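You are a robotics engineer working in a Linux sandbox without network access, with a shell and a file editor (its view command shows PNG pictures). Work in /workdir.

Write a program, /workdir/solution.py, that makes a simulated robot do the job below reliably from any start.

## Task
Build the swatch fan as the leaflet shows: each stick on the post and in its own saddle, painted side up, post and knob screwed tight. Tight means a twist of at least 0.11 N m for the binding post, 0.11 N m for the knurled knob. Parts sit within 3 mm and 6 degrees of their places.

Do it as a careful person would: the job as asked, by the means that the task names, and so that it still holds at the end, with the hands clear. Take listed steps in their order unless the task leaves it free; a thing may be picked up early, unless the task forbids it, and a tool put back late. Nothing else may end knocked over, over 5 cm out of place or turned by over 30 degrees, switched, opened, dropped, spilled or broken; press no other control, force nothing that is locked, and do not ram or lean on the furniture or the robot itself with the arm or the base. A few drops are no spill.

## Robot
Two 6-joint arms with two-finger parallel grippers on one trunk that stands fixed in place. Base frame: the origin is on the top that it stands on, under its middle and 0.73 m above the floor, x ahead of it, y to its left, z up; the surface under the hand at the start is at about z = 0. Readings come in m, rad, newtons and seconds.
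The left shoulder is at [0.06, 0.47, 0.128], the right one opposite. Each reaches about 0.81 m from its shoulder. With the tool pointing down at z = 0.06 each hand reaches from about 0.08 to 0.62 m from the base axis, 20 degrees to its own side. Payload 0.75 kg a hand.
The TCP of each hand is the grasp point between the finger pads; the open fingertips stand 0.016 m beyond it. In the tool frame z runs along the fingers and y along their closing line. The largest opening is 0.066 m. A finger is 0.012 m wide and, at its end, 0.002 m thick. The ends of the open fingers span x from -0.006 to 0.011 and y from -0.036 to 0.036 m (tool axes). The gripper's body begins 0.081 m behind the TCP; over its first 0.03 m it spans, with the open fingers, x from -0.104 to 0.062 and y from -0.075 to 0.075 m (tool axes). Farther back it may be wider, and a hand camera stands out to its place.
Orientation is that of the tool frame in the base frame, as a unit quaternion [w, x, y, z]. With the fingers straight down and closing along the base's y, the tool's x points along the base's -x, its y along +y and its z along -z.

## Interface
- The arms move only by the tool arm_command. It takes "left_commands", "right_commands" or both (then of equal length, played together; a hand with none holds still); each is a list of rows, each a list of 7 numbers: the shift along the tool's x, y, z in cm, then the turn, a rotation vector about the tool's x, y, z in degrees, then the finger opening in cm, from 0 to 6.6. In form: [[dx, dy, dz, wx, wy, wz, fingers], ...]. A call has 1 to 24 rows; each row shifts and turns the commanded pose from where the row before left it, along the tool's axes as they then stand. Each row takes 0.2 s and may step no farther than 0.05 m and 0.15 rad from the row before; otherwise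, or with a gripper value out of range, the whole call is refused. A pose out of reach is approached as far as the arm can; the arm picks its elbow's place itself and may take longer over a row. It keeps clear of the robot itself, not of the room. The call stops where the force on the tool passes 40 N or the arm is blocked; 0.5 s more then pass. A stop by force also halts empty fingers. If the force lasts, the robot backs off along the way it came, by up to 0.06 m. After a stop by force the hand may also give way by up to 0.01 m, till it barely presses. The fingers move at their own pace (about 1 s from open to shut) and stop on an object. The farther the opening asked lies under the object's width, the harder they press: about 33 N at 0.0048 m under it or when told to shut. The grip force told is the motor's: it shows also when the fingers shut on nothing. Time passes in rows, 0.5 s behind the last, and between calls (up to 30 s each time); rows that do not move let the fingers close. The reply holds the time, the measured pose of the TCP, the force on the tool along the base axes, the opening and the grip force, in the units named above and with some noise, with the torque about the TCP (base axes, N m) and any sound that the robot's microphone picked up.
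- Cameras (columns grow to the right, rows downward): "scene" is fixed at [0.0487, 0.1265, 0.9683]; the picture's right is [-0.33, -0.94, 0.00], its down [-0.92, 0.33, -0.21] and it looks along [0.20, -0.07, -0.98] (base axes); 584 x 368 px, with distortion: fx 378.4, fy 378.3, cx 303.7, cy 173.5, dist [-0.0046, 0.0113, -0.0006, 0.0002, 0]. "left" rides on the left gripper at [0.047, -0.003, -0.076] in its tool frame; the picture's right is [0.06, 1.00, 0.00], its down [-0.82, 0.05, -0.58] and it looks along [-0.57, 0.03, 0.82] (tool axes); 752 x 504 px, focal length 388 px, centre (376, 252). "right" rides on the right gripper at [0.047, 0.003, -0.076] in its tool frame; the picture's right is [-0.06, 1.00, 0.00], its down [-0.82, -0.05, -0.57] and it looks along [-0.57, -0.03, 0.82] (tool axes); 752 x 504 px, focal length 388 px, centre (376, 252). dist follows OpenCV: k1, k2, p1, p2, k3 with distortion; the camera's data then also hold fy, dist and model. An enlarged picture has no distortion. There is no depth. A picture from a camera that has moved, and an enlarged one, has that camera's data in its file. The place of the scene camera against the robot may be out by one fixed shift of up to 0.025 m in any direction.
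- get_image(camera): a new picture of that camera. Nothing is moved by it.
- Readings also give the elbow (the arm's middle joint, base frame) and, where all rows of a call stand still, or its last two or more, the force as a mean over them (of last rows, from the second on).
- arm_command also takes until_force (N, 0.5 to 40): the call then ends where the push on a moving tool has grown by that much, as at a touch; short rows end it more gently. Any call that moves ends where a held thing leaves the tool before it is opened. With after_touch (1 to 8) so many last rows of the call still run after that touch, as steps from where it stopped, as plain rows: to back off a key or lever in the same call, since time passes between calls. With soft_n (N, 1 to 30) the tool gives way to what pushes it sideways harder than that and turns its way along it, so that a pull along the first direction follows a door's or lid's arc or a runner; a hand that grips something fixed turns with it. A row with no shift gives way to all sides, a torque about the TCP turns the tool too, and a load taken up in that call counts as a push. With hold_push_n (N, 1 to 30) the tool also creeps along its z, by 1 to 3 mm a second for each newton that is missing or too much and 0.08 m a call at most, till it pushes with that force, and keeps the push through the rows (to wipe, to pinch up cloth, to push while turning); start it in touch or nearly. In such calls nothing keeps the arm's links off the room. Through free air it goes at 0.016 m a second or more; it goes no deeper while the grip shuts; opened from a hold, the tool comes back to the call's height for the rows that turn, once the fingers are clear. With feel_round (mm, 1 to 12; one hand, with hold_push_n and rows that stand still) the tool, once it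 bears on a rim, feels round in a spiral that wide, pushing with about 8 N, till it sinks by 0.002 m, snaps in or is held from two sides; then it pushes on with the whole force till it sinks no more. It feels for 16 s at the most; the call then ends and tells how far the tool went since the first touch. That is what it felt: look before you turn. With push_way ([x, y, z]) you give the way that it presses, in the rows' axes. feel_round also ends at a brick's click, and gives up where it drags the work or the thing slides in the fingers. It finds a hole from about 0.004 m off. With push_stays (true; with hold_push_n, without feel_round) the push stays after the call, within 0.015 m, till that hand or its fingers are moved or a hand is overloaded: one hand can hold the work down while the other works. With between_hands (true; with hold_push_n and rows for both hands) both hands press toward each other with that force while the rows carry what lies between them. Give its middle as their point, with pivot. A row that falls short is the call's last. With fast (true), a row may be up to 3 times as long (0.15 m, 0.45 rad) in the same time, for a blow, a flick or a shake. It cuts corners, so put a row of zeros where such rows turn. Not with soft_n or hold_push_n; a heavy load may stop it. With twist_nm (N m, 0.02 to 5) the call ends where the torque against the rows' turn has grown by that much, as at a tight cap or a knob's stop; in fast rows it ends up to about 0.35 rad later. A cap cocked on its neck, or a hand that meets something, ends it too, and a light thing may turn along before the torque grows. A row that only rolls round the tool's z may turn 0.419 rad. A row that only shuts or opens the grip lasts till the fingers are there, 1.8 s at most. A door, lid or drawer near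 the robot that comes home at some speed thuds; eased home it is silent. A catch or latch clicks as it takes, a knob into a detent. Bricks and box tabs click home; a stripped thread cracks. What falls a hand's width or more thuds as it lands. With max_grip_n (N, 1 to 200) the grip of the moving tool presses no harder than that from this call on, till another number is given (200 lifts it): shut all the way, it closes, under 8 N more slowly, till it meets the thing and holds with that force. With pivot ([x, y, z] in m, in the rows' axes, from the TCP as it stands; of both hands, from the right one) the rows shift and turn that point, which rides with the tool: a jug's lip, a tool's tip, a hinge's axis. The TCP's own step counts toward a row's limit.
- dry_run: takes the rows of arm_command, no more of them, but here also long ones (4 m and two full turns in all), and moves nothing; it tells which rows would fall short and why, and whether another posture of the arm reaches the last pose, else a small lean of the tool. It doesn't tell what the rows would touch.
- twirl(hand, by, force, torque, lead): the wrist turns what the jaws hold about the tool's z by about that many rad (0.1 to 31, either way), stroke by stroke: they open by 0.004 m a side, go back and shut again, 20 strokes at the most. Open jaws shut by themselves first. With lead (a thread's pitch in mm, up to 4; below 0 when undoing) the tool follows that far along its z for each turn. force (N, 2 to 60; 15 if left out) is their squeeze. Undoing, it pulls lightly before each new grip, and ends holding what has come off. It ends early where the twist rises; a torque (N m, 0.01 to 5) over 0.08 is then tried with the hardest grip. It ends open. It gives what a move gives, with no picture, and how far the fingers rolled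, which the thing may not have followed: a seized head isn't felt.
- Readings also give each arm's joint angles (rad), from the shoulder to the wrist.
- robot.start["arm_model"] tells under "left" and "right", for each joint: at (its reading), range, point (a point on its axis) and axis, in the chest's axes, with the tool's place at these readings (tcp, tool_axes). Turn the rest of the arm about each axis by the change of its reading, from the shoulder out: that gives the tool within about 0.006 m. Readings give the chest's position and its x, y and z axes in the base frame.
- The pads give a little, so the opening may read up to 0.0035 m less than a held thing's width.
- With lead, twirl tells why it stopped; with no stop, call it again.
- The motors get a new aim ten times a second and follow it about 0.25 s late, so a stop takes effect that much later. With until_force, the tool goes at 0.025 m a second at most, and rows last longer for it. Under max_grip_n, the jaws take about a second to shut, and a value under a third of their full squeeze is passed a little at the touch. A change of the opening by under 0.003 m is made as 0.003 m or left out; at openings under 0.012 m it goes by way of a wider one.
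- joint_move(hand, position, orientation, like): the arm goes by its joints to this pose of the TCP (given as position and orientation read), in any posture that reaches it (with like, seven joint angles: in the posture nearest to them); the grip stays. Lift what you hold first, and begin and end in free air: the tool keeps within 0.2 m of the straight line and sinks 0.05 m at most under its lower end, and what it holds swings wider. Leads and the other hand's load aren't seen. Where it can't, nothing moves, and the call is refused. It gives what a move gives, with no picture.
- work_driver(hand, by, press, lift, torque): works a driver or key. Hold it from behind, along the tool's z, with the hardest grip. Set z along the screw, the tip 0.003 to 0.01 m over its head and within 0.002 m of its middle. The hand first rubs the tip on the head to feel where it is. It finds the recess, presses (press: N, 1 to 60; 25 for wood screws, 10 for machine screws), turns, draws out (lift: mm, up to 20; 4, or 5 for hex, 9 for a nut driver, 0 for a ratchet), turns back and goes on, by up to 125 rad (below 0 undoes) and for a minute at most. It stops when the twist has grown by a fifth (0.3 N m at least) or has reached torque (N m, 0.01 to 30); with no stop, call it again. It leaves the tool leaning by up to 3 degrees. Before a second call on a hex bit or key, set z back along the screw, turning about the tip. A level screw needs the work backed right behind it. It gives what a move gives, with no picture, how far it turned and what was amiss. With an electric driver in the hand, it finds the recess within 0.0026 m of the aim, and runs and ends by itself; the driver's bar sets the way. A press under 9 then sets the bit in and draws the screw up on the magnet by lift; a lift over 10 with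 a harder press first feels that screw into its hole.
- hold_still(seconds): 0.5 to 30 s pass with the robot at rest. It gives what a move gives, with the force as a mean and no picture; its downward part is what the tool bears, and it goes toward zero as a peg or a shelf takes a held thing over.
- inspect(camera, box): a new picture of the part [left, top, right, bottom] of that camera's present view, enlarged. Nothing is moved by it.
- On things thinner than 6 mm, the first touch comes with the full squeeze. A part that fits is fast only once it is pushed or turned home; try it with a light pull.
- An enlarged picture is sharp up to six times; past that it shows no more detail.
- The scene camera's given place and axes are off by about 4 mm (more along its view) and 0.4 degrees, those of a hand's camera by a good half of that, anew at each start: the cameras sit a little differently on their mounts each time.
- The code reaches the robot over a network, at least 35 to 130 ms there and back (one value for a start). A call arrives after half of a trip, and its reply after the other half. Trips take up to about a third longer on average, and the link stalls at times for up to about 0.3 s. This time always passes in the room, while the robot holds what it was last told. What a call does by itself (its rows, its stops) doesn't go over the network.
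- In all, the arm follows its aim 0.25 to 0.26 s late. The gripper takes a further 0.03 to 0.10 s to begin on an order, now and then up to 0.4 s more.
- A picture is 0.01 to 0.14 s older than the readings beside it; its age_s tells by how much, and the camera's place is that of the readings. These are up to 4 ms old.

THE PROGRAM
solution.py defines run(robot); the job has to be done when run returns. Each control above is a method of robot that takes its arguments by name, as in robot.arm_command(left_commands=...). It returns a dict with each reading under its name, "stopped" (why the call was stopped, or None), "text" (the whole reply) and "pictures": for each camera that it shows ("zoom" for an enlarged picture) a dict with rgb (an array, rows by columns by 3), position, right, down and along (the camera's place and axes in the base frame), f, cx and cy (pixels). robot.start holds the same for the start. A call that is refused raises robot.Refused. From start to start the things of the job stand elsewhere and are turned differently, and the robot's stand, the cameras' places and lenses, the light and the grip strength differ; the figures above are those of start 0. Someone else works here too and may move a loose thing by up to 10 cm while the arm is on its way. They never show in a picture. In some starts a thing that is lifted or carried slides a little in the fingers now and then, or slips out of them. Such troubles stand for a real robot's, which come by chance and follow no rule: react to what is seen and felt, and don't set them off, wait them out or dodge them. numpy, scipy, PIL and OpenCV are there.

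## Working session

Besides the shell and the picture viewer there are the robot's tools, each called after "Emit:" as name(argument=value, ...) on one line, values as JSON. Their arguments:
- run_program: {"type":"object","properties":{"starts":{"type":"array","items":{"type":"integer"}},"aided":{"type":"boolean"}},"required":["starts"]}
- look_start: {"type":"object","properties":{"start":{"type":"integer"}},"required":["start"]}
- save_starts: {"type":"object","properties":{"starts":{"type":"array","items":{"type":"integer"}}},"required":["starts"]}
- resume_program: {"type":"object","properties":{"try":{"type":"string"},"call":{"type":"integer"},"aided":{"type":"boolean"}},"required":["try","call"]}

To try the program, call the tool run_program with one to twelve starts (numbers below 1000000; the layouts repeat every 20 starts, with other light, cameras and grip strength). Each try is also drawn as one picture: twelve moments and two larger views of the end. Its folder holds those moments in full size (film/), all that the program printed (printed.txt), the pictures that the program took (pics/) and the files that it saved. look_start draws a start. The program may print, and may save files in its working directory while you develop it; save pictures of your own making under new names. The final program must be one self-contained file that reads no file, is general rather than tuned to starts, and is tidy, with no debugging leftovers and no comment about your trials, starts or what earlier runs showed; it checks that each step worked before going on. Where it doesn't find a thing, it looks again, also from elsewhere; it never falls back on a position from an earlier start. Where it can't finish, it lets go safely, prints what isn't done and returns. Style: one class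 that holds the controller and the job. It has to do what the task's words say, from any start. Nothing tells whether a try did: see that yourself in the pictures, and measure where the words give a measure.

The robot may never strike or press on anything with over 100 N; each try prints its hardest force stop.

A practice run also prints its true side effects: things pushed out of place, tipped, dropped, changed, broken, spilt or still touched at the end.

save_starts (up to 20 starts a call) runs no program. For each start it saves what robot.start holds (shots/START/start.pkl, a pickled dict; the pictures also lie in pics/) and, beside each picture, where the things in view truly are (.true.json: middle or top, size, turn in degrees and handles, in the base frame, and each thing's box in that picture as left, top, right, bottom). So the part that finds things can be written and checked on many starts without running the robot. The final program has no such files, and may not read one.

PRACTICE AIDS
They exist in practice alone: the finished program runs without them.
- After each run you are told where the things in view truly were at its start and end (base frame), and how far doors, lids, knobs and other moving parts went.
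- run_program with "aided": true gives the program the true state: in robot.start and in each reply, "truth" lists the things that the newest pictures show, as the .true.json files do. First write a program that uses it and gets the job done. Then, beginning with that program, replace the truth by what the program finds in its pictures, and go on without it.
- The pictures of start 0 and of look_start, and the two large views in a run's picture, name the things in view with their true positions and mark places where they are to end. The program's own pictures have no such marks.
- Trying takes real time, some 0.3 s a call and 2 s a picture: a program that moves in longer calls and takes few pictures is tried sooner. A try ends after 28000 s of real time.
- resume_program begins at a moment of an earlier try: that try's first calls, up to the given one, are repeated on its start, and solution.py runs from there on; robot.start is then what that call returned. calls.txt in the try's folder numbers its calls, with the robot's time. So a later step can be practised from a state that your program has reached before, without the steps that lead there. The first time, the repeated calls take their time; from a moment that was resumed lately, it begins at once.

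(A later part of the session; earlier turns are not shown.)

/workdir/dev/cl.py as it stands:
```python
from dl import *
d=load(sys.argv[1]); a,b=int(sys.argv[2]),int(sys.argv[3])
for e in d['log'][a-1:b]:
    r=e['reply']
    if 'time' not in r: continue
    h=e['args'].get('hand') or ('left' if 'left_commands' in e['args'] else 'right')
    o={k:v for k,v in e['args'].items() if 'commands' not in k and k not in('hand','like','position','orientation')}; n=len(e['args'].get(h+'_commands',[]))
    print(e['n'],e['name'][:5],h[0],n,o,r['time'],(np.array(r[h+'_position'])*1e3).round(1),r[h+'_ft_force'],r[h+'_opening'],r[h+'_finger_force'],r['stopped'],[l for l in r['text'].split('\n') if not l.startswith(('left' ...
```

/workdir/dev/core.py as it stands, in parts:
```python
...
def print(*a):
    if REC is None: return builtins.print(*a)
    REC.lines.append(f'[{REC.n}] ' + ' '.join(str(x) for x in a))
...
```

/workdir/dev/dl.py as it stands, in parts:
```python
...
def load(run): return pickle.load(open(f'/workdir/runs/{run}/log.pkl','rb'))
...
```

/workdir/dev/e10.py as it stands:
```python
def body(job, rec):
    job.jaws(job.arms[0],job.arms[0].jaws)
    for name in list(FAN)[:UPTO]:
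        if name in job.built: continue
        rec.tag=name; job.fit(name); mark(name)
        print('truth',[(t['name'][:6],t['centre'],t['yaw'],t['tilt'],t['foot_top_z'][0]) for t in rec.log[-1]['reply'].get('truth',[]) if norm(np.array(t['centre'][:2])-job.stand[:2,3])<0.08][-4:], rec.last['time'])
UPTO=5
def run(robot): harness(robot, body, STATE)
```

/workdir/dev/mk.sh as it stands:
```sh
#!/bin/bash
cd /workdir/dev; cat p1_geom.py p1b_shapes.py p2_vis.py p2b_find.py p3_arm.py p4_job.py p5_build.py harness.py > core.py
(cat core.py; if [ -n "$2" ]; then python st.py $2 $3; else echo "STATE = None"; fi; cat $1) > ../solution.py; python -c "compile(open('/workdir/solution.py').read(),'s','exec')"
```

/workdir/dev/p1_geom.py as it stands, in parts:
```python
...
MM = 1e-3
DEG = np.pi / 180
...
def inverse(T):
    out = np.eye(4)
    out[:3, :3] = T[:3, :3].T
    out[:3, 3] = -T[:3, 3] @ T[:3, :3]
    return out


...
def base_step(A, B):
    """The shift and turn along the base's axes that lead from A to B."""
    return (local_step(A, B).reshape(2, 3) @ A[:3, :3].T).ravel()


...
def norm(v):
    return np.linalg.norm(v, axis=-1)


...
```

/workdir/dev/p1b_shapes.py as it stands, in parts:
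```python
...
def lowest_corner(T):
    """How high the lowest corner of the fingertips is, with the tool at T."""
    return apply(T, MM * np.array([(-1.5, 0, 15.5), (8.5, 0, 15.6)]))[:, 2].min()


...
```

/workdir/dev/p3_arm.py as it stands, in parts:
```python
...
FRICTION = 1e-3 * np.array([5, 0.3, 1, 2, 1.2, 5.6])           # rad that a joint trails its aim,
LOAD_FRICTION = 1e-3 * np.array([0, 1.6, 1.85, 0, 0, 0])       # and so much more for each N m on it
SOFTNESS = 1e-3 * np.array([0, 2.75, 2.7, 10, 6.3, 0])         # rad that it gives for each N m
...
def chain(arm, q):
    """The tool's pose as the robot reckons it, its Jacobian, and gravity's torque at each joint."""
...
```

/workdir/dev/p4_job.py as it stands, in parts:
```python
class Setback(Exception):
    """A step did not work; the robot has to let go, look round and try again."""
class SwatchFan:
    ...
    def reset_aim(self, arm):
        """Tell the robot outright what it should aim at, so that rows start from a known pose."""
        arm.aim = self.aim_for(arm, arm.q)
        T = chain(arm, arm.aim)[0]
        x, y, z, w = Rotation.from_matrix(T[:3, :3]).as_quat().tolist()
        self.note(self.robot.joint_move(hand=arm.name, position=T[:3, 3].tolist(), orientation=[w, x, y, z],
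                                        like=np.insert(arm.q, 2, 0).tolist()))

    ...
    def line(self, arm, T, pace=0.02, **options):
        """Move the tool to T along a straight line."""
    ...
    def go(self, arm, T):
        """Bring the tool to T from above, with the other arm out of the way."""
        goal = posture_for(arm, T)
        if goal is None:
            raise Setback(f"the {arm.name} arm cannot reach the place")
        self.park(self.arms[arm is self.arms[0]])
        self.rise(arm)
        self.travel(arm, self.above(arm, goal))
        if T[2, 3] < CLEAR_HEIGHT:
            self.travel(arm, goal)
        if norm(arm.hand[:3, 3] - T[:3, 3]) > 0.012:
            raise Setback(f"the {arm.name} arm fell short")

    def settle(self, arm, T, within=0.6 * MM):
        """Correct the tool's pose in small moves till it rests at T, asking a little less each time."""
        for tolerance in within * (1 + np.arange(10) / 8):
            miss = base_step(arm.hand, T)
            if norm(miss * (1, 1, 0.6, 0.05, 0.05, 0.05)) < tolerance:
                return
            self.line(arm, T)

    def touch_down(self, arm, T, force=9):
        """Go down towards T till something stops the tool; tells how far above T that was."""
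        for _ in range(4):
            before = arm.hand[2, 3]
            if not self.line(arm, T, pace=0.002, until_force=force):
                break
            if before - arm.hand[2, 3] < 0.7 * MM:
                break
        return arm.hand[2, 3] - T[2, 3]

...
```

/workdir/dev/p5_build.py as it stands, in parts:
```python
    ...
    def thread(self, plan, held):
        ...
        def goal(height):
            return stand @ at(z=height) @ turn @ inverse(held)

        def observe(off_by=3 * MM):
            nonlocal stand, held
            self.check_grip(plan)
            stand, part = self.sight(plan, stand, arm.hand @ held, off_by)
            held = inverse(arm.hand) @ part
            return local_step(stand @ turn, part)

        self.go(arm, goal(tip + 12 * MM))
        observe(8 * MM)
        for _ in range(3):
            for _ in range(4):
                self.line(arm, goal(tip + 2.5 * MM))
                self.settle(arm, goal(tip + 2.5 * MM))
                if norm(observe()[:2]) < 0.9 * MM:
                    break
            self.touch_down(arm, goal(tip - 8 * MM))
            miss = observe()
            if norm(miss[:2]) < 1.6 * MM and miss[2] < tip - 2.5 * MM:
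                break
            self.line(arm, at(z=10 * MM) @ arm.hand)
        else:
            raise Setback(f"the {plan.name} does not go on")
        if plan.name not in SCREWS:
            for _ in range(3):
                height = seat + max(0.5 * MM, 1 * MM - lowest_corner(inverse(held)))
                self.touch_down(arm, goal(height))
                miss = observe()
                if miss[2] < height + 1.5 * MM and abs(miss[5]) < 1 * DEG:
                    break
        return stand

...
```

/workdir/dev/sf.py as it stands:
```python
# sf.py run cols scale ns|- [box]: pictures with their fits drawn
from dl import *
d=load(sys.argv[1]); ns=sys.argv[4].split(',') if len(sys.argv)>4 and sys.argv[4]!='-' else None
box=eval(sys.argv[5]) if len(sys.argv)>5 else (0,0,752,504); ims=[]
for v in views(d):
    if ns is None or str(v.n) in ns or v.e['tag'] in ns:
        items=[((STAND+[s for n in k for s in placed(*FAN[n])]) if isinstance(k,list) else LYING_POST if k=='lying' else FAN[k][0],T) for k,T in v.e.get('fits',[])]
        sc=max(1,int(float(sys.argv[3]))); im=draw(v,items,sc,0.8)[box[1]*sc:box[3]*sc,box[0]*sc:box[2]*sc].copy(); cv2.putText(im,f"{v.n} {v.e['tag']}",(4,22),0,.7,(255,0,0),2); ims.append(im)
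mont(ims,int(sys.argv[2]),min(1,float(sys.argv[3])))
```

View /workdir/tmp/m.png

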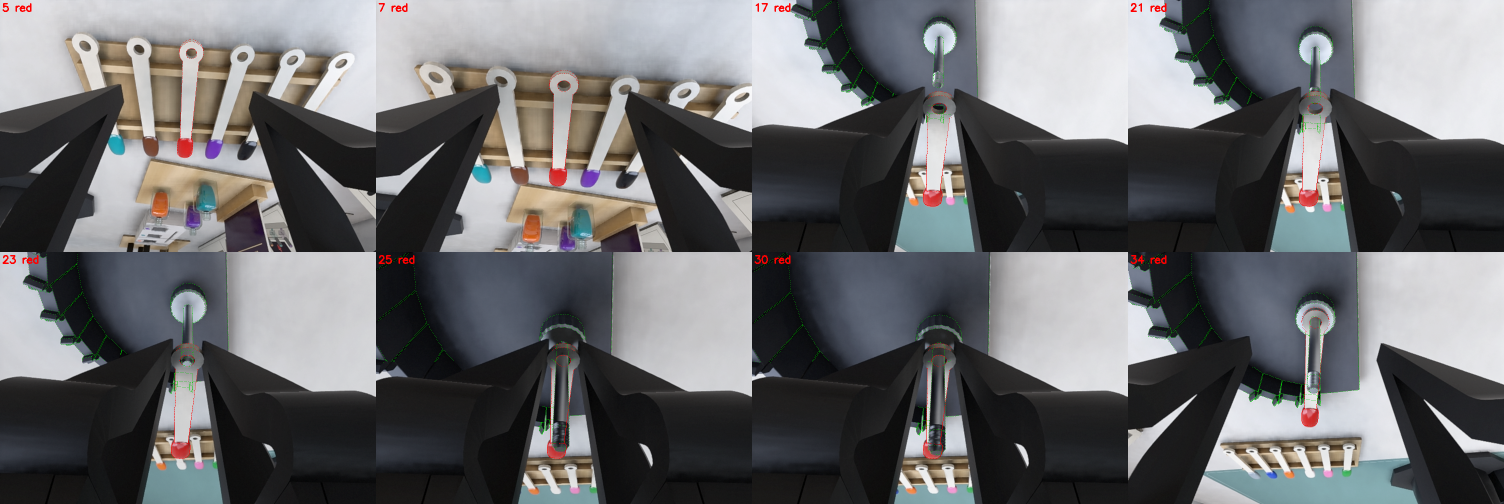

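```bash
cd /workdir/dev && cat > t26.py <<'E'
from dl import *
d=load(sys.argv[1]); arms={a.name:a for a in d['state']['arms']}
a,b=int(sys.argv[2]),int(sys.argv[3]); L=d['log']
for i in range(a-1,b):
    e=L[i]; r=e['reply']
    if 'time' not in r: continue
    h=e['args'].get('hand') or ('left' if 'left_commands' in e['args'] else 'right'); arm=arms[h]
    q=L[i+1]['state'][h]['q']; q0=e['state'][h]['q']; aim=e['state'][h]['aim']; tq=chain(arm,q)[2]
    dead=FRICTION+LOAD_FRICTION*abs(tq); lag=aim+SOFTNESS*tq-q
    res=lag-dead*np.clip((q-q0)/0.002,-1,1); J=chain(arm,q)[1]
    print(e['n'],e['name'][:3],h[0],len(e['args'].get(h+'_commands',[])),r['time'],'dq',((q-q0)*1e3).round().astype(int),'lag',(lag*1e3).round(1),'res mm',(J@res*1e3)[:3].round(1),(r['stopped'] or '')[:12],[l[:90] for l in r['text'].split('\n') if not l.startswith(('left','right','time','chest','truth','stopped'))][:1])
E
python t26.py 024_start0 71 165 | cut -c1-200
```

```text
71 arm l 2 397.1 dq [   0  -57 -103   -2  159   12] lag [  0.3 -13.2  -7.1  -2.8   2.9   0.9] res mm [-0.5  0.2  1. ]  []
72 arm l 14 400.6 dq [ -847  -813   302   -48   518 -1938] lag [-2.6 -5.7 -4.3  1.3 -0.9 -2.9] res mm [ 1.  -1.5  4.1]  []
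73 arm r 14 404.0 dq [ 750 1068 -696 -153 -229 2020] lag [ -6.   16.5 -15.8  -0.5   2.   14.1] res mm [ 4.6 -1.9  0.5]  []
74 arm r 2 405.0 dq [  -5   32  103    2 -131   29] lag [-11.8  15.1   2.7  -0.5  -6.1   7.1] res mm [ 4.1 -0.4  0. ]  []
76 arm r 4 406.6 dq [  0  29  56  -3 -87  15] lag [-5.9 15.1  4.2 -0.7 -4.2  6.9] res mm [ 2.8 -0.6 -0.5]  []
78 arm r 1 408.2 dq [0 3 0 0 0 0] lag [-6.  11.9  4.  -1.  -3.9  6.7] res mm [ 2.5 -2.  -0.4]  []
79 arm r 3 409.4 dq [  0  21  31   1 -52   6] lag [-9.  15.8 -0.6 -3.8 -2.5  8. ] res mm [ 5.  -0.7  0.7]  []
80 arm r 1 410.2 dq [ 0  3 -2 -1 -1  0] lag [ -8.8  12.6 -12.9  -3.2  -0.6   7.8] res mm [ 4.8 -0.5  2.2]  []
81 arm r 1 411.1 dq [ 0  0 -6  0  6  1] lag [-9.  -3.3 -6.4 -2.3 -5.4  7.2] res mm [ 4.7 -1.4  1.6]  []
82 arm r 1 411.9 dq [ 0  0  1  0 -4  2] lag [-9.  -3.6  0.9 -2.  -2.6  4. ] res mm [ 4.5 -1.5  1.6]  []
83 arm r 1 412.7 dq [ 0 -1  1 -1  0  0] lag [-8.9 -1.2 -3.6 -0.9 -2.1 -2.2] res mm [ 4.4 -0.8 -0.1]  []
84 arm r 1 413.5 dq [0 0 0 0 0 0] lag [-8.9  3.1 -6.1 -0.  -2.1 -2.3] res mm [ 4.4 -0.8 -0.1]  []
85 arm r 1 414.3 dq [0 0 0 0 0 0] lag [-8.9  3.1 -5.8  0.  -2.1 -2.3] res mm [ 4.1 -1.1 -0.5]  []
86 arm r 1 415.1 dq [ 0  0  0 -1  0  0] lag [-9.3  3.2 -4.7  0.9 -2.1 -2.5] res mm [ 4.4 -1.5 -0.2]  []
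87 arm r 1 415.9 dq [ 0  0  0  3 -2 -6] lag [-9.1  2.2 -3.7 -1.2 -0.3  2.4] res mm [ 4.1 -2.4 -0. ]  []
88 arm r 1 416.7 dq [-1  0  2 -1 -2  3] lag [-8.5  1.3 -4.3 -3.4  3.1  7.5] res mm [ 4.5 -0.   3.2]  []
89 arm r 1 417.9 dq [ 0  0  0 -1  1  2] lag [-8.7  1.3 -4.3 -2.8  2.   5. ] res mm [ 4.5 -2.   0.7]  []
90 arm r 4 419.3 dq [  5 -35 -22   0  63 -17] lag [ -4.5  -9.2 -18.2   2.4   1.3   1.4] res mm [4.8 0.  0.9]  []
91 arm r 2 420.3 dq [   5  -67 -129    2  196  -33] lag [ -3.4  -6.1 -29.8   1.5  14.2  -6.1] res mm [ 4.5 -0.1  3.3]  []
92 arm r 20 425.0 dq [  249   111  -202    71  -247 -1865] lag [-4.  14.1 -8.9 -2.7 -5.1 -0.8] res mm [ 5.9 -1.   0.6]  []
93 arm r 1 425.8 dq [  0   6  60  -2 -67   9] lag [-13.9  14.2   6.5  -5.8  -2.5   8. ] res mm [ 7.8 -2.   0.7]  []
95 arm r 2 427.1 dq [-1 17  2 -4 -4 26] lag [-13.3  14.4  -6.6  -2.8  -5.    6.4] res mm [7.3 1.4 4.3]  []
96 arm r 1 427.9 dq [ 0  1 -2 -2 -2  2] lag [-13.2   0.5  -8.9   0.5  -3.3   1.1] res mm [ 6.7 -1.4  4.2]  []
97 arm r 1 428.7 dq [ 0  0  0  5 -2  1] lag [-13.2  -6.7  -4.7  -2.1  -1.6  -5.3] res mm [ 8.1 -1.2  4.7]  []
98 arm r 1 429.6 dq [ 0  0  4  0  1 -8] lag [-13.1  -4.6  -8.9  -4.9  -1.8   1.1] res mm [8.9 1.7 6.7]  []
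99 arm r 1 430.4 dq [-1  0  0 -1  1  1] lag [-12.6  -1.4 -12.5  -4.   -3.5  10.7] res mm [7.5 1.2 3.6]  []
100 arm r 1 431.2 dq [ 0  0  0  0 -1  0] lag [-12.6   1.3 -12.6  -3.9  -3.   10.6] res mm [8.3 0.7 1.8]  []
101 arm r 1 432.0 dq [ 0  0  0  0 -2  0] lag [-12.2   4.6 -12.4  -4.2  -1.   10.8] res mm [7.4 0.1 0.9]  []
102 arm r 1 432.8 dq [0 0 0 0 0 0] lag [-12.1   5.4 -12.1  -4.3   0.2  10.8] res mm [ 7.7 -0.2  0.7]  []
103 arm r 1 433.6 dq [ 0  0  0 -1  0  0] lag [-12.1   5.5 -12.1  -3.6   0.5  10.7] res mm [ 7.7 -0.1  0.2]  []
104 arm r 1 434.4 dq [ 0  0  0 -2  0  1] lag [-12.3   6.8 -12.2  -1.3   0.7   9.5] res mm [ 7.3  0.  -0.3]  []
105 arm r 1 435.2 dq [ 0  0 -1  0  1  0] lag [-12.3   7.3 -11.3   0.6  -0.1   9.6] res mm [ 6.9 -0.5  0. ]  []
107 arm r 1 436.3 dq [ 0 -2  5  6 -1  1] lag [-13.7 -10.2  -1.7  -0.3  -2.2   7.2] res mm [ 8.5 -0.3  2.9]  []
108 arm r 1 437.1 dq [ 0 -1  3 -1 -4  1] lag [-13.5   1.3 -15.4  -3.3   2.1   4.8] res mm [8.6 1.8 3.9]  []
109 arm r 1 437.9 dq [ 1  0 -4 -2  5  0] lag [-14.1   6.8 -11.9  -0.9  -1.    1.2] res mm [ 8.3 -1.8 -3.1]  []
110 arm r 1 438.7 dq [0 0 0 0 0 0] lag [-14.    7.7 -11.6   0.6  -3.3   1.2] res mm [ 7.9  0.2 -0.8]  []
111 arm r 1 439.5 dq [ 0  0 -1  0  1  0] lag [-13.8   7.3 -10.3   0.3  -3.9   1.6] res mm [ 7.5 -0.6 -0.3]  []
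112 arm r 1 440.3 dq [ 0  0 -3  0  4  1] lag [-13.3   4.2  -7.1  -0.2  -7.8   1.4] res mm [ 6.9 -1.  -3.5]  []
113 arm r 1 441.1 dq [-1  0  5  0 -4  0] lag [-12.7   6.4  -0.3  -0.3  -3.7  -0.8] res mm [ 6.4 -0.1 -2.5]  []
114 arm r 1 441.9 dq [ 0  0  2 -1 -1  0] lag [-12.7   9.5 -14.4   0.4  -2.9  -1.2] res mm [8.1 2.8 2.1]  []
115 arm r 1 442.8 dq [0 0 0 0 0 0] lag [-12.6   9.2 -14.1   1.   -2.7  -1.7] res mm [ 7.2  0.8 -0.9]  []
116 arm r 1 443.6 dq [0 0 0 0 0 0] lag [-12.5   9.3 -13.8   1.1  -2.6  -1.5] res mm [ 7.1  0.8 -1. ]  []
117 arm r 1 444.4 dq [0 0 0 0 0 0] lag [-12.4   9.5 -13.9   0.7  -2.1  -0.9] res mm [ 7.3  0.8 -1.8]  []
119 arm r 1 445.4 dq [ 0  1 -2  6  5  1] lag [-12.6  13.7 -13.5  -4.   -3.5   3.5] res mm [ 8.5 -0.9 -3.1]  []
120 arm r 1 446.2 dq [ 0  0 -8  0  4 -1] lag [-12.4   8.8  -5.2  -7.3  -8.8   2.6] res mm [ 8.  -1.5 -4.3]  []
121 arm r 1 447.1 dq [ 0  0  1  0 -1  0] lag [-12.6   7.3   9.3  -7.3  -7.4   3.9] res mm [ 8.2 -2.7 -5.6]  []
122 arm r 1 447.9 dq [0 0 0 0 0 0] lag [-12.5   8.    6.8  -7.3  -7.4   3.5] res mm [ 7.9 -2.7 -5.3]  []
123 arm r 1 448.7 dq [ 0  0  8  1 -6  0] lag [-12.2   6.7  -2.   -8.   -1.    3.1] res mm [ 8.3 -0.6 -0.1]  []
124 arm r 1 449.5 dq [ 0  0 -2 -1  3  0] lag [-12.3   6.3 -13.   -7.4  -2.7   2.1] res mm [ 8.5 -0.6 -0.1]  []
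125 arm r 1 450.3 dq [ 0  0 -9  0  5 -1] lag [-12.2   3.9  -3.8  -7.2  -9.1   3. ] res mm [ 7.9 -1.5 -1.2]  []
126 arm r 1 451.1 dq [ 0 -1 11 -1 -6  1] lag [-11.9   1.8   0.9  -6.7  -3.1   4.1] res mm [ 7.5 -0.7 -2.8]  []
127 arm r 1 451.9 dq [ 0  0 -7  0  4 -1] lag [-12.    9.2  -8.4  -6.8  -7.1   4.2] res mm [ 8.1 -1.1 -4. ]  []
128 arm r 1 452.7 dq [-1  1  1  0 -9  2] lag [-11.2   7.6  -2.9  -6.7   1.9   5.3] res mm [ 6.3 -1.4 -0.1]  []
129 arm r 1 453.5 dq [ 0  0  2 -1  6  0] lag [-11.4   4.2  -8.5  -5.6  -2.1  -1.9] res mm [8.3 1.7 3.3]  []
131 arm r 1 454.6 dq [ 0  0 -2 -1  0  0] lag [-12.2  -2.   -7.1  -3.2  -6.7  -4.3] res mm [ 7.6 -1.4  0.9]  []
132 arm r 1 455.4 dq [-1  0  3  0 -6  0] lag [-11.6  -1.7  -1.4  -2.7  -0.9  -3.4] res mm [6.5 0.  3.6]  []
133 arm r 1 456.2 dq [ 0  0 -3 -1  9  0] lag [-11.9  -0.8  -7.   -2.1  -8.2  -3.8] res mm [ 7.4 -0.7  1.4]  []
134 arm r 1 457.0 dq [  0   0   8   0 -12   0] lag [-11.7  -2.   -3.4  -1.7   2.8  -4.3] res mm [ 6.9 -0.5  2.9]  []
135 arm r 1 457.8 dq [0 0 0 0 7 0] lag [-11.6   1.6 -15.7  -2.6  -1.6  -5.2] res mm [7.8 2.  3.8]  []
136 arm r 1 458.6 dq [ 0  0 -5 -1  1  0] lag [-11.8   3.1 -10.8  -2.4  -5.4  -5.2] res mm [ 7.2 -0.6 -0.3]  []
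137 arm r 1 459.4 dq [ 0  0 -6  0  1 -1] lag [-11.7   2.7  -5.2  -1.9  -6.8  -3.9] res mm [ 6.8 -1.5 -3.2]  []
138 arm r 1 460.2 dq [ 0  0 12 -1 -8  1] lag [-11.4   4.4  -1.2  -1.4   0.9  -3.1] res mm [ 6.1 -0.5  0.5]  []
139 arm r 1 461.0 dq [ 0  0 -9  0  9 -1] lag [-11.6   4.9  -8.1  -0.9  -5.3  -5.8] res mm [ 7.  -1.3 -3.1]  []
140 arm r 1 461.8 dq [ 0  0  1 -1 -7  0] lag [-11.7   5.9  -1.2  -0.5  -0.4  -3.9] res mm [ 6.4 -1.5 -1.6]  []
141 arm r 1 462.6 dq [ 0  0  1 -1  1  0] lag [-11.8   5.1  -5.7   0.8   0.5  -4. ] res mm [6.9 0.1 1.4]  []
143 arm r 11 464.9 dq [ 0 -1 13  0 -9  0] lag [-11.9  17.5  23.1   2.8 -26.7   3.3] res mm [  5.2  -1.3 -17.7] stopped in r []
144 joi r 0 465.7 dq [ 0  0 -1 -1  5  0] lag [ 0.1  0.1  1.1  0.9 -4.6  0.1] res mm [-0.6 -0.  -2.1]  []
145 arm r 10 467.6 dq [  0   0   3  -1 -12   0] lag [-12.2  18.8  21.4   6.1 -19.2   6.5] res mm [  5.3  -2.4 -15.8] stopped in r []
146 joi r 0 468.4 dq [0 0 0 1 2 0] lag [ 0.2 -0.1  0.3 -0.7 -1.6  0.2] res mm [-0.2  0.2 -0.1]  []
148 arm r 2 469.7 dq [  0  -9 -17  -1  23  -6] lag [  0.5 -10.2 -15.9   2.3   7.7  -2.4] res mm [-0.8  0.6  0.1]  []
149 arm r 2 470.7 dq [ -9   4   9   9 -13   1] lag [-3.7 18.3  3.5  1.7  1.1  7.9] res mm [-0.5  0.6 -0.9]  []
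150 arm r 1 471.5 dq [  1   7 -10   0   4   4] lag [ 4.1 11.1 -2.1 -0.7 -1.   3.6] res mm [-1.5 -0.3 -0. ]  []
151 arm r 1 472.3 dq [ 0  0  2  0  0 -1] lag [  2.7 -17.5  12.1  -0.7  -3.5  -6.7] res mm [-1.4  0.6  8.8]  []
153 arm r 14 474.6 dq [  0  -3  18  -1 -20  -2] lag [  1.4  18.   19.4  -2.1 -16.1   8.7] res mm [ -1.   -0.7 -21.4] stopped in r []
154 joi r 0 475.4 dq [ 0  0 -1  0  2  1] lag [ 0.  -0.4  1.5  0.4 -2.5 -0.8] res mm [-0.4 -0.8 -0.6]  []
155 arm r 9 477.9 dq [  0   3  12   0 -15   4] lag [ 2.7 17.1  9.2 -1.9 -3.3  5.7] res mm [-1.6  0.6 -1.9] stopped in r []
156 joi r 0 478.8 dq [ 0  0 -2 -1  2  0] lag [-0.2 -0.4  2.   0.6 -2.3  0. ] res mm [-0.2 -1.6 -1.4]  []
157 arm r 7 481.2 dq [ 0  4  4  0 -8 -1] lag [ 3.2 12.4  6.9 -0.9  1.9  1.4] res mm [-1.9  0.4  1.3] stopped in r []
158 joi r 0 482.0 dq [0 0 1 0 0 0] lag [ 0.   0.4 -0.5 -0.   0.2  0. ] res mm [ 0.1  0.4 -1.1]  []
159 arm r 5 483.6 dq [ 0  0 -6 -3  4  0] lag [  3.3 -11.3  -2.5   2.4   0.4   3.1] res mm [-2.3 -0.1  2.8]  []
161 arm r 24 489.3 dq [  1  24  58  -7 -79  18] lag [  0.5  17.1  26.8   4.2 -23.5  -2.1] res mm [-1.1 -0.6 -7.3]  []
162 arm r 5 490.9 dq [  1   5  17  -1 -25   5] lag [-0.  12.2  9.3  5.4  1.  -6.9] res mm [-0.7 -0.6  0.5]  []
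164 arm r 1 492.2 dq [ 0  3  0 -1  4 -2] lag [-0.   8.8  9.8  6.5 -2.8 -4.8] res mm [-1.9 -1.5 -0.8]  []
165 arm r 4 493.7 dq [  0 -16 -55   1  69  -8] lag [  0.3 -20.9   2.4   2.8  -1.5  -4.8] res mm [-0.8 -1.5  0.4]  []
```

```bash
cd /workdir/dev && python - <<'E'
s=open('p4_job.py').read()
s=s.replace('''            raise Setback(f"the {arm.name} arm fell short")
''','''            raise Setback(f"the {arm.name} arm fell short")
        self.reset_aim(arm)
''').replace("norm(arm.hand[:3, 3] - T[:3, 3]) > 0.012","norm(arm.hand[:3, 3] - T[:3, 3]) > 0.025")
s=s.replace('''                return
            self.line(arm, T)
''','''                return
            self.line(arm, T)
            arm.aim = arm.aim - 0.3 * np.linalg.solve(chain(arm, arm.q)[1], base_step(arm.hand, T))
''')
open('p4_job.py','w').write(s)
s=open('p5_build.py').read()
s=s.replace("            self.touch_down(arm, goal(tip - 8 * MM))\n","            self.line(arm, goal(tip - 8 * MM), pace=0.002)\n")
s=s.replace('''                height = seat + max(0.5 * MM, 1 * MM - lowest_corner(inverse(held)))
                self.touch_down(arm, goal(height))
                miss = observe()
                if miss[2] < height + 1.5 * MM and abs(miss[5]) < 1 * DEG:
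                    break
''','''                height = seat - min(0, lowest_corner(inverse(held)))
                self.touch_down(arm, goal(height - 1 * MM), 15)
                miss = observe()
                if miss[2] < height + 2.5 * MM and abs(miss[5]) < 1 * DEG:
                    break
''').replace('''            for _ in range(3):
                height''','''            for _ in range(4):
                height''')
open('p5_build.py','w').write(s)
E
sed -i 's/^UPTO=.*/UPTO=15/' e10.py; ./mk.sh e10.py 024_start0 green
```

```text
call 427
```

Emit:
resume_program(try="024_start0", call=427, aided=true)

```text
start 0: the program ran to its end; ended at 930 s after 330 calls; force stops 0; side effects: fan knob is still touched; picture: runs/025_start0/film.png
truly, at the start (base frame, m): swatch stick middle [0.25, -0.166, 0.018], turned -74.0 degrees; swatch stick middle [0.35, 0.322, 0.018], turned 83.0 degrees; swatch stick middle [0.352, -0.139, 0.018], turned -74.0 degrees; swatch stick middle [0.245, 0.333, 0.018], turned 83.0 degrees; swatch stick middle [0.181, -0.184, 0.018], turned -76.0 degrees; swatch stick middle [0.384, 0.319, 0.018], turned 84.0 degrees; swatch stick middle [0.282, -0.157, 0.018], turned -76.0 degrees; swatch stick middle [0.279, 0.329, 0.018], turned 84.0 degrees; swatch stick middle [0.216, -0.175, 0.018], turned -75.0 degrees; swatch stick middle [0.417, 0.316, 0.018], turned 85.0 degrees; swatch stick middle [0.313, 0.326, 0.018], turned 85.0 degrees; swatch stick middle [0.317, -0.148, 0.018], turned -75.0 degrees; spacer collar middle [0.435, 0.037, 0.005], turned -106.0 degrees; binding post middle [0.14, 0.286, 0.009], turned 63.0 degrees; knurled knob middle [0.415, 0.192, 0.007], turned 21.0 degrees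; fan stand middle [0.275, 0.065, 0.032], turned -90.0 degrees
truly, at the end (base frame, m): swatch stick middle [0.254, 0.133, 0.027], turned 73.0 degrees; swatch stick middle [0.267, 0.126, 0.03], turned 59.0 degrees; swatch stick middle [0.278, 0.117, 0.033], turned 45.0 degrees; swatch stick middle [0.287, 0.106, 0.036], turned 31.0 degrees; swatch stick middle [0.293, 0.093, 0.039], turned 17.0 degrees; swatch stick middle [0.295, 0.078, 0.042], turned 3.0 degrees; swatch stick middle [0.294, 0.064, 0.045], turned -11.0 degrees; swatch stick middle [0.29, 0.05, 0.048], turned -25.0 degrees; swatch stick middle [0.282, 0.038, 0.051], turned -39.0 degrees; swatch stick middle [0.272, 0.028, 0.055], turned -52.0 degrees; swatch stick middle [0.245, 0.017, 0.061], turned -81.0 degrees; spacer collar middle [0.236, 0.075, 0.064], turned -150.0 degrees; binding post middle [0.236, 0.076, 0.046], turned -5.0 degrees; knurled knob middle [0.239, 0.071, 0.095], turned -45.0 degrees; fan stand middle [0.266, 0.074, 0.032], turned -94.0 degrees; stick rest middle [0.266, -0.159, 0.008], turned -75.0 degrees
Traceback (most recent call last):
  File "solution.py", line 1330, in harness
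    try: body(job, rec)
         ~~~~^^^^^^^^^^
  File "solution.py", line 1349, in body
    rec.tag=name; job.fit(name); mark(name)
                  ~~~~~~~^^^^^^
  File "solution.py", line 1275, in fit
    stand = self.thread(plan, self.take(plan))
  File "solution.py", line 1207, in thread
    raise Setback(f"the {plan.name} does not go on")
<run_path>.Setback: the knob does not go on

calls 330 cpu 20
```

```bash
cd /workdir/dev; cut -c1-220 ../runs/025_start0/out.txt | grep -v -e locate -e colour -e truth | sed 's/part .* fan/fan/; s/fan \([0-9.]*\) .* rel/\1 rel/' | tail -130
```

```text
[1] plan teal ('left', np.float64(30.8), 'lean', 12, 'place', array([246.,  69.,  45.]), 20, 'from', -75)
[12]  gripped teal 0.0148 [-1.9   0.24 -0.47  0.15 -0.44 -0.05]
[18]  sight teal 0.6 rel [ 1.13 -0.38 -0.2  -0.46 -0.06] z 92.4
[20]  sight teal 0.61 rel [ 0.24 -0.3  -0.05 -0.25  0.07] z 81.7
[22]  sight teal 0.61 rel [ 0.34  0.24 -0.07  0.02  0.29] z 72.5
[24]   stop: stopped in row 10 (left hand): the force on the tool changed by as much as  [0.4, -0.2, -5.3] [-0.21, -0.12, 0.02]
[26]  sight teal 0.62 rel [ 1.98 -0.42 -0.11 -4.36  0.87] z 40.7
[30]  sight teal 0.63 rel [-0.09  0.56 -0.41 -0.44 -0.36] z 36.3
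[30] plan blue ('left', np.float64(32.5), 'lean', 0, 'place', array([246.,  69.,  45.]), 6, 'from', 86)
[40]  gripped blue 0.0148 [-0.25  0.3   0.6   0.26 -0.    0.1 ]
[46]  sight blue 0.59 rel [-1.14 -1.81  0.02 -1.12 -0.7 ] z 92.4
[48]  sight blue 0.59 rel [-0.48  0.32 -0.28  0.1  -0.24] z 82.3
[50]  sight blue 0.58 rel [ 0.7   0.34  0.2  -0.34  0.2 ] z 73.0
[52]  sight blue 0.6 rel [ 0.23 -0.13  0.16 -0.    0.06] z 44.1
[56]  sight blue 0.61 rel [-0.38 -0.25  0.02 -0.37  0.16] z 39.1
[56] plan purple ('left', np.float64(29.4), 'lean', 12, 'place', array([246.,  70.,  48.]), -8, 'from', -75)
[66]  gripped purple 0.0148 [ 0.32 -0.62  0.48  0.12 -0.08 -0.01]
[72]  sight purple 0.59 rel [ 0.2   0.79  0.17 -0.57  0.72] z 90.7
[76]  sight purple 0.6 rel [ 0.32 -0.41 -0.06 -0.18  0.25] z 81.7
[78]  sight purple 0.59 rel [ 0.98  0.82 -0.1  -0.43  0.01] z 72.4
[80]  sight purple 0.59 rel [ 0.9   0.58 -0.17 -0.28  0.03] z 47.6
[84]  sight purple 0.61 rel [-0.22  0.33 -0.33 -0.9  -0.11] z 42.3
[84] plan pink ('left', np.float64(33.5), 'lean', 0, 'place', array([246.,  70.,  51.]), -22, 'from', 85)
[95]  gripped pink 0.0148 [-0.42  0.69 -0.42 -0.04  0.09  0.18]
[101]  sight pink 0.57 rel [-1.54  0.68  0.2  -0.58 -0.9 ] z 89.9
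[104]  sight pink 0.56 rel [ 0.48  0.21  0.1  -0.19  0.1 ] z 82.9
[106]  sight pink 0.57 rel [ 0.16 -0.03 -0.07 -0.16 -0.28] z 72.9
[108]  sight pink 0.57 rel [ 0.46  0.08  0.08 -3.75  0.3 ] z 49.0
[112]  sight pink 0.6 rel [-0.58 -0.23  0.11 -0.34  0.48] z 45.6
[112] plan brown ('left', np.float64(35.8), 'lean', 12, 'place', array([247.,  70.,  54.]), -36, 'from', -74)
[123]  gripped brown 0.0148 [-0.26  0.52 -0.8  -0.1  -0.11 -0.01]
[129]  sight brown 0.58 rel [ 0.24  0.69  0.15 -0.18 -0.55] z 91.5
[133]  sight brown 0.59 rel [-0.13  0.3   0.08 -0.14 -0.16] z 82.6
[135]  sight brown 0.57 rel [ 1.02 -0.57 -0.02 -0.37  0.1 ] z 72.2
[137]   stop: stopped in row 10 (left hand): the force on the tool changed by as much as  [-2.3, 5.3, -1.9] [-0.12, -0.1, 0.03]
[139]  sight brown 0.57 rel [ 0.99 -0.07  0.26 -0.46  1.17] z 52.6
[141]  sight brown 0.58 rel [ 0.71 -0.1   0.28 -0.23  0.07] z 51.5
[145]  sight brown 0.59 rel [-0.53 -0.11  0.   -0.76  0.31] z 48.3
[145] plan grey ('left', np.float64(37.6), 'lean', 0, 'place', array([247.,  71.,  57.]), -50, 'from', 87)
[157]  gripped grey 0.0148 [-0.49 -1.02  0.86  0.22 -0.18  0.21]
[163]  sight grey 0.55 rel [-2.58 -1.56  0.22 -0.46  0.12] z 92.0
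[167]  sight grey 0.55 rel [-0.49 -0.01  0.1   0.05  0.23] z 82.3
[169]  sight grey 0.55 rel [ 0.07  0.19  0.35 -0.33  0.01] z 71.6
[171]   stop: stopped in row 9 (left hand): the force on the tool changed by as much as w [1.3, -2.2, -6.6] [-0.18, -0.08, 0.07]
[173]  sight grey 0.55 rel [ 1.13 -0.7   0.   -3.36  0.42] z 56.1
[177]  sight grey 0.55 rel [-0.02 -0.6   0.33 -0.93 -0.12] z 51.6
[177] plan white ('left', np.float64(37.9), 'lean', 0, 'place', array([246.,  71.,  60.]), -64, 'from', 86)
[187]  gripped white 0.0148 [-0.02 -0.14 -0.44  0.05 -0.08  0.2 ]
[193]  sight white 0.53 rel [-1.33  0.07  0.09  0.06 -0.04] z 90.8
[197]  sight white 0.54 rel [ 0.42 -0.16  0.12 -0.37 -0.09] z 82.0
[199]  sight white 0.53 rel [ 0.67 -0.25  0.12 -0.74 -0.16] z 73.2
[201]  sight white 0.52 rel [ 0.5   0.05  0.4  -4.49  0.25] z 58.5
[205]  sight white 0.53 rel [-0.68 -0.08 -0.38 -0.92  0.24] z 55.2
[205] plan black ('right', np.float64(33.7), 'lean', -12, 'place', array([247.,  72.,  63.]), -78, 'from', -74)
[219]  gripped black 0.0148 [-0.37 -0.42 -0.19  0.17 -0.06  0.33]
[225]  sight black 0.56 rel [-1.18  1.49  0.01  0.06  0.83] z 96.8
[230]  sight black 0.56 rel [ 0.78 -0.02 -0.1  -0.15  0.05] z 82.4
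[232]  sight black 0.54 rel [-0.17  0.55  0.24  0.2   0.01] z 72.4
[234]  sight black 0.52 rel [-0.11  0.54  0.26  0.09 -0.16] z 62.2
[238]  sight black 0.53 rel [-0.48  0.13 -0.12  0.04  0.15] z 57.6
[238] plan collar ('left', np.float64(36.3), 'lean', 15, 'place', array([246.,  71.,  61.]), -61, 'from', -19)
[250]   stop: stopped in row 9 (left hand): the force on the tool changed by as much as w [3.2, -2.7, 2.4] [0.1, 0.02, 0.02]
[252]   stop: stopped in row 7 (left hand): the force on the tool changed by as much as w [-6.3, 7.9, -1.2] [-0.07, -0.07, 0.0]
[252]  table at 0.9 seen -0.7
[255]  gripped collar 0.0209 [-0.25 -0.47 -0.99  0.03 -0.13 -0.12]
[261]  sight collar 0.54 rel [-0.24 -2.14 -0.08  0.6  -0.07] z 92.1
[264]  sight collar 0.53 rel [-0.27  0.14  0.03  0.03  0.08] z 82.2
[266]  sight collar 0.52 rel [-0.82  0.09  0.02 -0.37 -0.04] z 71.8
[268]  sight collar 0.51 rel [-0.65  0.31  0.2  -0.64 -0.33] z 60.4
[272]  sight collar 0.53 rel [-0.98 -0.09 -0.65 -0.86 -0.1 ] z 60.9
[272] plan knob ('left', np.float64(39.4), 'lean', 0, 'place', array([247.,  72.,  70.]), -101, 'from', -40)
[283]   stop: stopped in row 9 (left hand): the force on the tool changed by as much as w [3.4, -2.3, 1.0] [0.09, 0.06, 0.09]
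[285]   stop: stopped in row 6 (left hand): the force on the tool changed by as much as w [-1.3, 0.4, 1.0] [0.0, -0.14, 0.03]
[285]  table at 1.8 seen 3.7
[287]  gripped knob 0.0251 [-0.39  0.35 -0.91 -0.16 -0.18 -0.26]
[293]  sight knob 0.53 rel [-2.38 -1.91 -0.12  0.58 -0.12] z 92.4
[298]  sight knob 0.52 rel [-0.27  0.89  0.01  0.22 -0.01] z 82.5
[303]  sight knob 0.53 rel [-0.39 -0.76 -0.16  0.14  0.08] z 82.6
[305]  sight knob 0.52 rel [-1.26 -0.08  0.06  0.3  -0.04] z 79.0
[311]  sight knob 0.53 rel [ 2.05  1.42 -0.08 -0.31  1.19] z 82.6
[313]  sight knob 0.54 rel [-0.3  -0.2   0.04  0.07  0.18] z 81.5
[315]  sight knob 0.53 rel [-1.35 -0.25  0.16  0.21  0.14] z 78.8
[319]  sight knob 0.52 rel [ 2.11  1.31 -0.02 -0.4   1.45] z 82.6
[321]  sight knob 0.53 rel [-0.91 -0.08 -0.02 -0.13  0.12] z 81.9
[325]  sight knob 0.53 rel [ 1.28  0.56  0.06 -0.03 -0.04] z 82.5
[327]  sight knob 0.53 rel [ 0.11 -0.39  0.11  0.15 -0.03] z 81.7
[329]  sight knob 0.53 rel [-1.17 -0.51  0.17 -0.1  -0.49] z 78.3
[330] Traceback (most recent call last):
  File "solution.py", line 1330, in harness
    try: body(job, rec)
         ~~~~^^^^^^^^^^
  File "solution.py", line 1349, in body
    rec.tag=name; job.fit(name); mark(name)
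                  ~~~~~~~^^^^^^
  File "solution.py", line 1275, in fit
    stand = self.thread(plan, self.take(plan))
  File "solution.py", line 1207, in thread
    raise Setback(f"the {plan.name} does not go on")
<run_path>.Setback: the knob does not go on
```

```bash
cd /workdir/dev; python - <<'E'
from dl import *
d=load('025_start0'); last=None
for e in d['log']:
    T=e['reply'].get('truth',[]) or []
    s=[(t['centre'][:2],t['yaw']) for t in T if t['name']=='fan stand']; k=[(t['centre'],t['foot_top_z'],t['tilt']) for t in T if 'knob' in t['name']]
    if s and (s!=last or e['n']>290): print(e['n'],e['tag'],s,k if e['n']>290 else ''); last=s
E
python cl.py 025_start0 300 316 | cut -c1-150; python sf.py 025_start0 3 2 303,305,311,315,272,266 "(250,120,500,340)"
```

```text
1  [([0.274, 0.066], -92.0)] 
170 grey [([0.273, 0.067], -92.0)] 
291 knob [([0.273, 0.067], -92.0)] [([0.242, 0.068, 0.098], [0.09, 0.105], 0)]
292 knob [([0.273, 0.067], -92.0)] [([0.242, 0.069, 0.097], [0.09, 0.104], 0)]
293 knob [([0.273, 0.067], -92.0)] [([0.242, 0.07, 0.097], [0.09, 0.104], 0)]
294 knob [([0.273, 0.067], -92.0)] [([0.242, 0.068, 0.087], [0.08, 0.094], 0)]
295 knob [([0.273, 0.067], -92.0)] [([0.243, 0.067, 0.086], [0.079, 0.093], 0)]
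296 knob [([0.273, 0.067], -92.0)] [([0.244, 0.067, 0.086], [0.079, 0.094], 1)]
297 knob [([0.273, 0.067], -92.0)] [([0.244, 0.067, 0.087], [0.08, 0.094], 1)]
298 knob [([0.273, 0.067], -92.0)] [([0.244, 0.067, 0.087], [0.08, 0.094], 1)]
299 knob [([0.273, 0.067], -92.0)] [([0.244, 0.067, 0.086], [0.079, 0.093], 1)]
300 knob [([0.273, 0.067], -92.0)] [([0.244, 0.067, 0.086], [0.079, 0.093], 1)]
301 knob [([0.273, 0.067], -92.0)] [([0.244, 0.066, 0.087], [0.08, 0.094], 1)]
302 knob [([0.273, 0.067], -92.0)] [([0.243, 0.067, 0.087], [0.08, 0.094], 1)]
303 knob [([0.273, 0.067], -92.0)] [([0.243, 0.067, 0.087], [0.08, 0.094], 1)]
304 knob [([0.273, 0.066], -92.0)] [([0.243, 0.067, 0.084], [0.077, 0.091], 0)]
305 knob [([0.273, 0.066], -92.0)] [([0.243, 0.067, 0.084], [0.077, 0.091], 0)]
306 knob [([0.271, 0.068], -93.0)] [([0.243, 0.067, 0.094], [0.087, 0.101], 1)]
307 knob [([0.271, 0.068], -93.0)] [([0.242, 0.066, 0.088], [0.081, 0.095], 1)]
308 knob [([0.271, 0.068], -93.0)] [([0.242, 0.066, 0.088], [0.081, 0.095], 1)]
309 knob [([0.271, 0.068], -93.0)] [([0.243, 0.065, 0.087], [0.08, 0.095], 1)]
310 knob [([0.271, 0.068], -93.0)] [([0.242, 0.066, 0.087], [0.08, 0.095], 1)]
311 knob [([0.271, 0.068], -93.0)] [([0.242, 0.066, 0.087], [0.08, 0.095], 1)]
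312 knob [([0.271, 0.068], -93.0)] [([0.242, 0.068, 0.086], [0.079, 0.094], 0)]
313 knob [([0.271, 0.068], -93.0)] [([0.241, 0.069, 0.086], [0.079, 0.093], 0)]
314 knob [([0.271, 0.068], -93.0)] [([0.241, 0.069, 0.084], [0.077, 0.091], 0)]
315 knob [([0.271, 0.068], -93.0)] [([0.241, 0.069, 0.084], [0.077, 0.091], 0)]
316 knob [([0.27, 0.07], -94.0)] [([0.241, 0.069, 0.091], [0.084, 0.098], 1)]
317 knob [([0.27, 0.07], -94.0)] [([0.241, 0.068, 0.087], [0.08, 0.094], 1)]
318 knob [([0.27, 0.07], -94.0)] [([0.241, 0.068, 0.087], [0.08, 0.094], 1)]
319 knob [([0.27, 0.07], -94.0)] [([0.241, 0.068, 0.087], [0.08, 0.094], 1)]
320 knob [([0.27, 0.07], -94.0)] [([0.241, 0.071, 0.087], [0.08, 0.094], 0)]
321 knob [([0.27, 0.07], -94.0)] [([0.24, 0.071, 0.087], [0.08, 0.094], 0)]
322 knob [([0.27, 0.07], -94.0)] [([0.24, 0.069, 0.087], [0.08, 0.094], 0)]
323 knob [([0.27, 0.07], -94.0)] [([0.241, 0.069, 0.087], [0.08, 0.094], 0)]
324 knob [([0.27, 0.07], -94.0)] [([0.24, 0.069, 0.087], [0.08, 0.094], 0)]
325 knob [([0.27, 0.07], -94.0)] [([0.24, 0.069, 0.087], [0.08, 0.094], 0)]
326 knob [([0.27, 0.07], -94.0)] [([0.24, 0.07, 0.087], [0.079, 0.094], 0)]
327 knob [([0.27, 0.07], -94.0)] [([0.24, 0.07, 0.086], [0.079, 0.094], 0)]
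328 knob [([0.27, 0.069], -94.0)] [([0.24, 0.072, 0.084], [0.077, 0.091], 0)]
329 knob [([0.27, 0.069], -94.0)] [([0.24, 0.072, 0.084], [0.077, 0.091], 0)]
330 knob [([0.266, 0.074], -94.0)] [([0.238, 0.072, 0.094], [0.087, 0.101], 1)]
300 arm_c l 1 {} 904.5 [241.4  62.4  98.6] [4.4, -10.4, -0.8] 0.0251 33.5 None []
301 arm_c l 1 {} 905.4 [241.2  61.3  99.6] [4.8, -10.6, -1.2] 0.0251 32.6 None []
302 arm_c l 1 {} 906.2 [240.4  62.6  99.4] [-1.7, 5.6, -1.7] 0.0251 32.8 None []
304 arm_c l 9 {} 908.9 [240.4  60.9  95.6] [1.3, -0.9, 14.0] 0.0251 33.6 None []
306 arm_c l 3 {} 910.5 [239.7  60.4 105.8] [-0.1, -1.2, -5.6] 0.0251 33.1 None []
307 arm_c l 2 {} 911.5 [239.4  59.8 100.4] [0.7, -0.7, 3.3] 0.0251 32.5 None []
308 arm_c l 1 {} 912.3 [239.3  59.9 100. ] [-1.0, 2.2, 1.1] 0.0251 32.7 None []
309 arm_c l 1 {} 913.1 [239.8  58.9  99.5] [0.1, -2.5, 1.4] 0.0251 32.7 None []
310 arm_c l 1 {} 913.9 [239.5  59.8  99.4] [0.0, -1.8, -0.2] 0.0251 32.7 None []
312 arm_c l 1 {} 915.0 [238.7  62.1  98.7] [4.5, -10.0, -0.8] 0.0251 33.1 None []
314 arm_c l 10 {} 918.0 [238.3  62.3  96. ] [-0.8, 2.5, 12.9] 0.0251 33.1 None []
316 arm_c l 2 {} 919.2 [238.   62.1 102.8] [1.1, -0.4, -5.5] 0.0251 32.8 None []
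```

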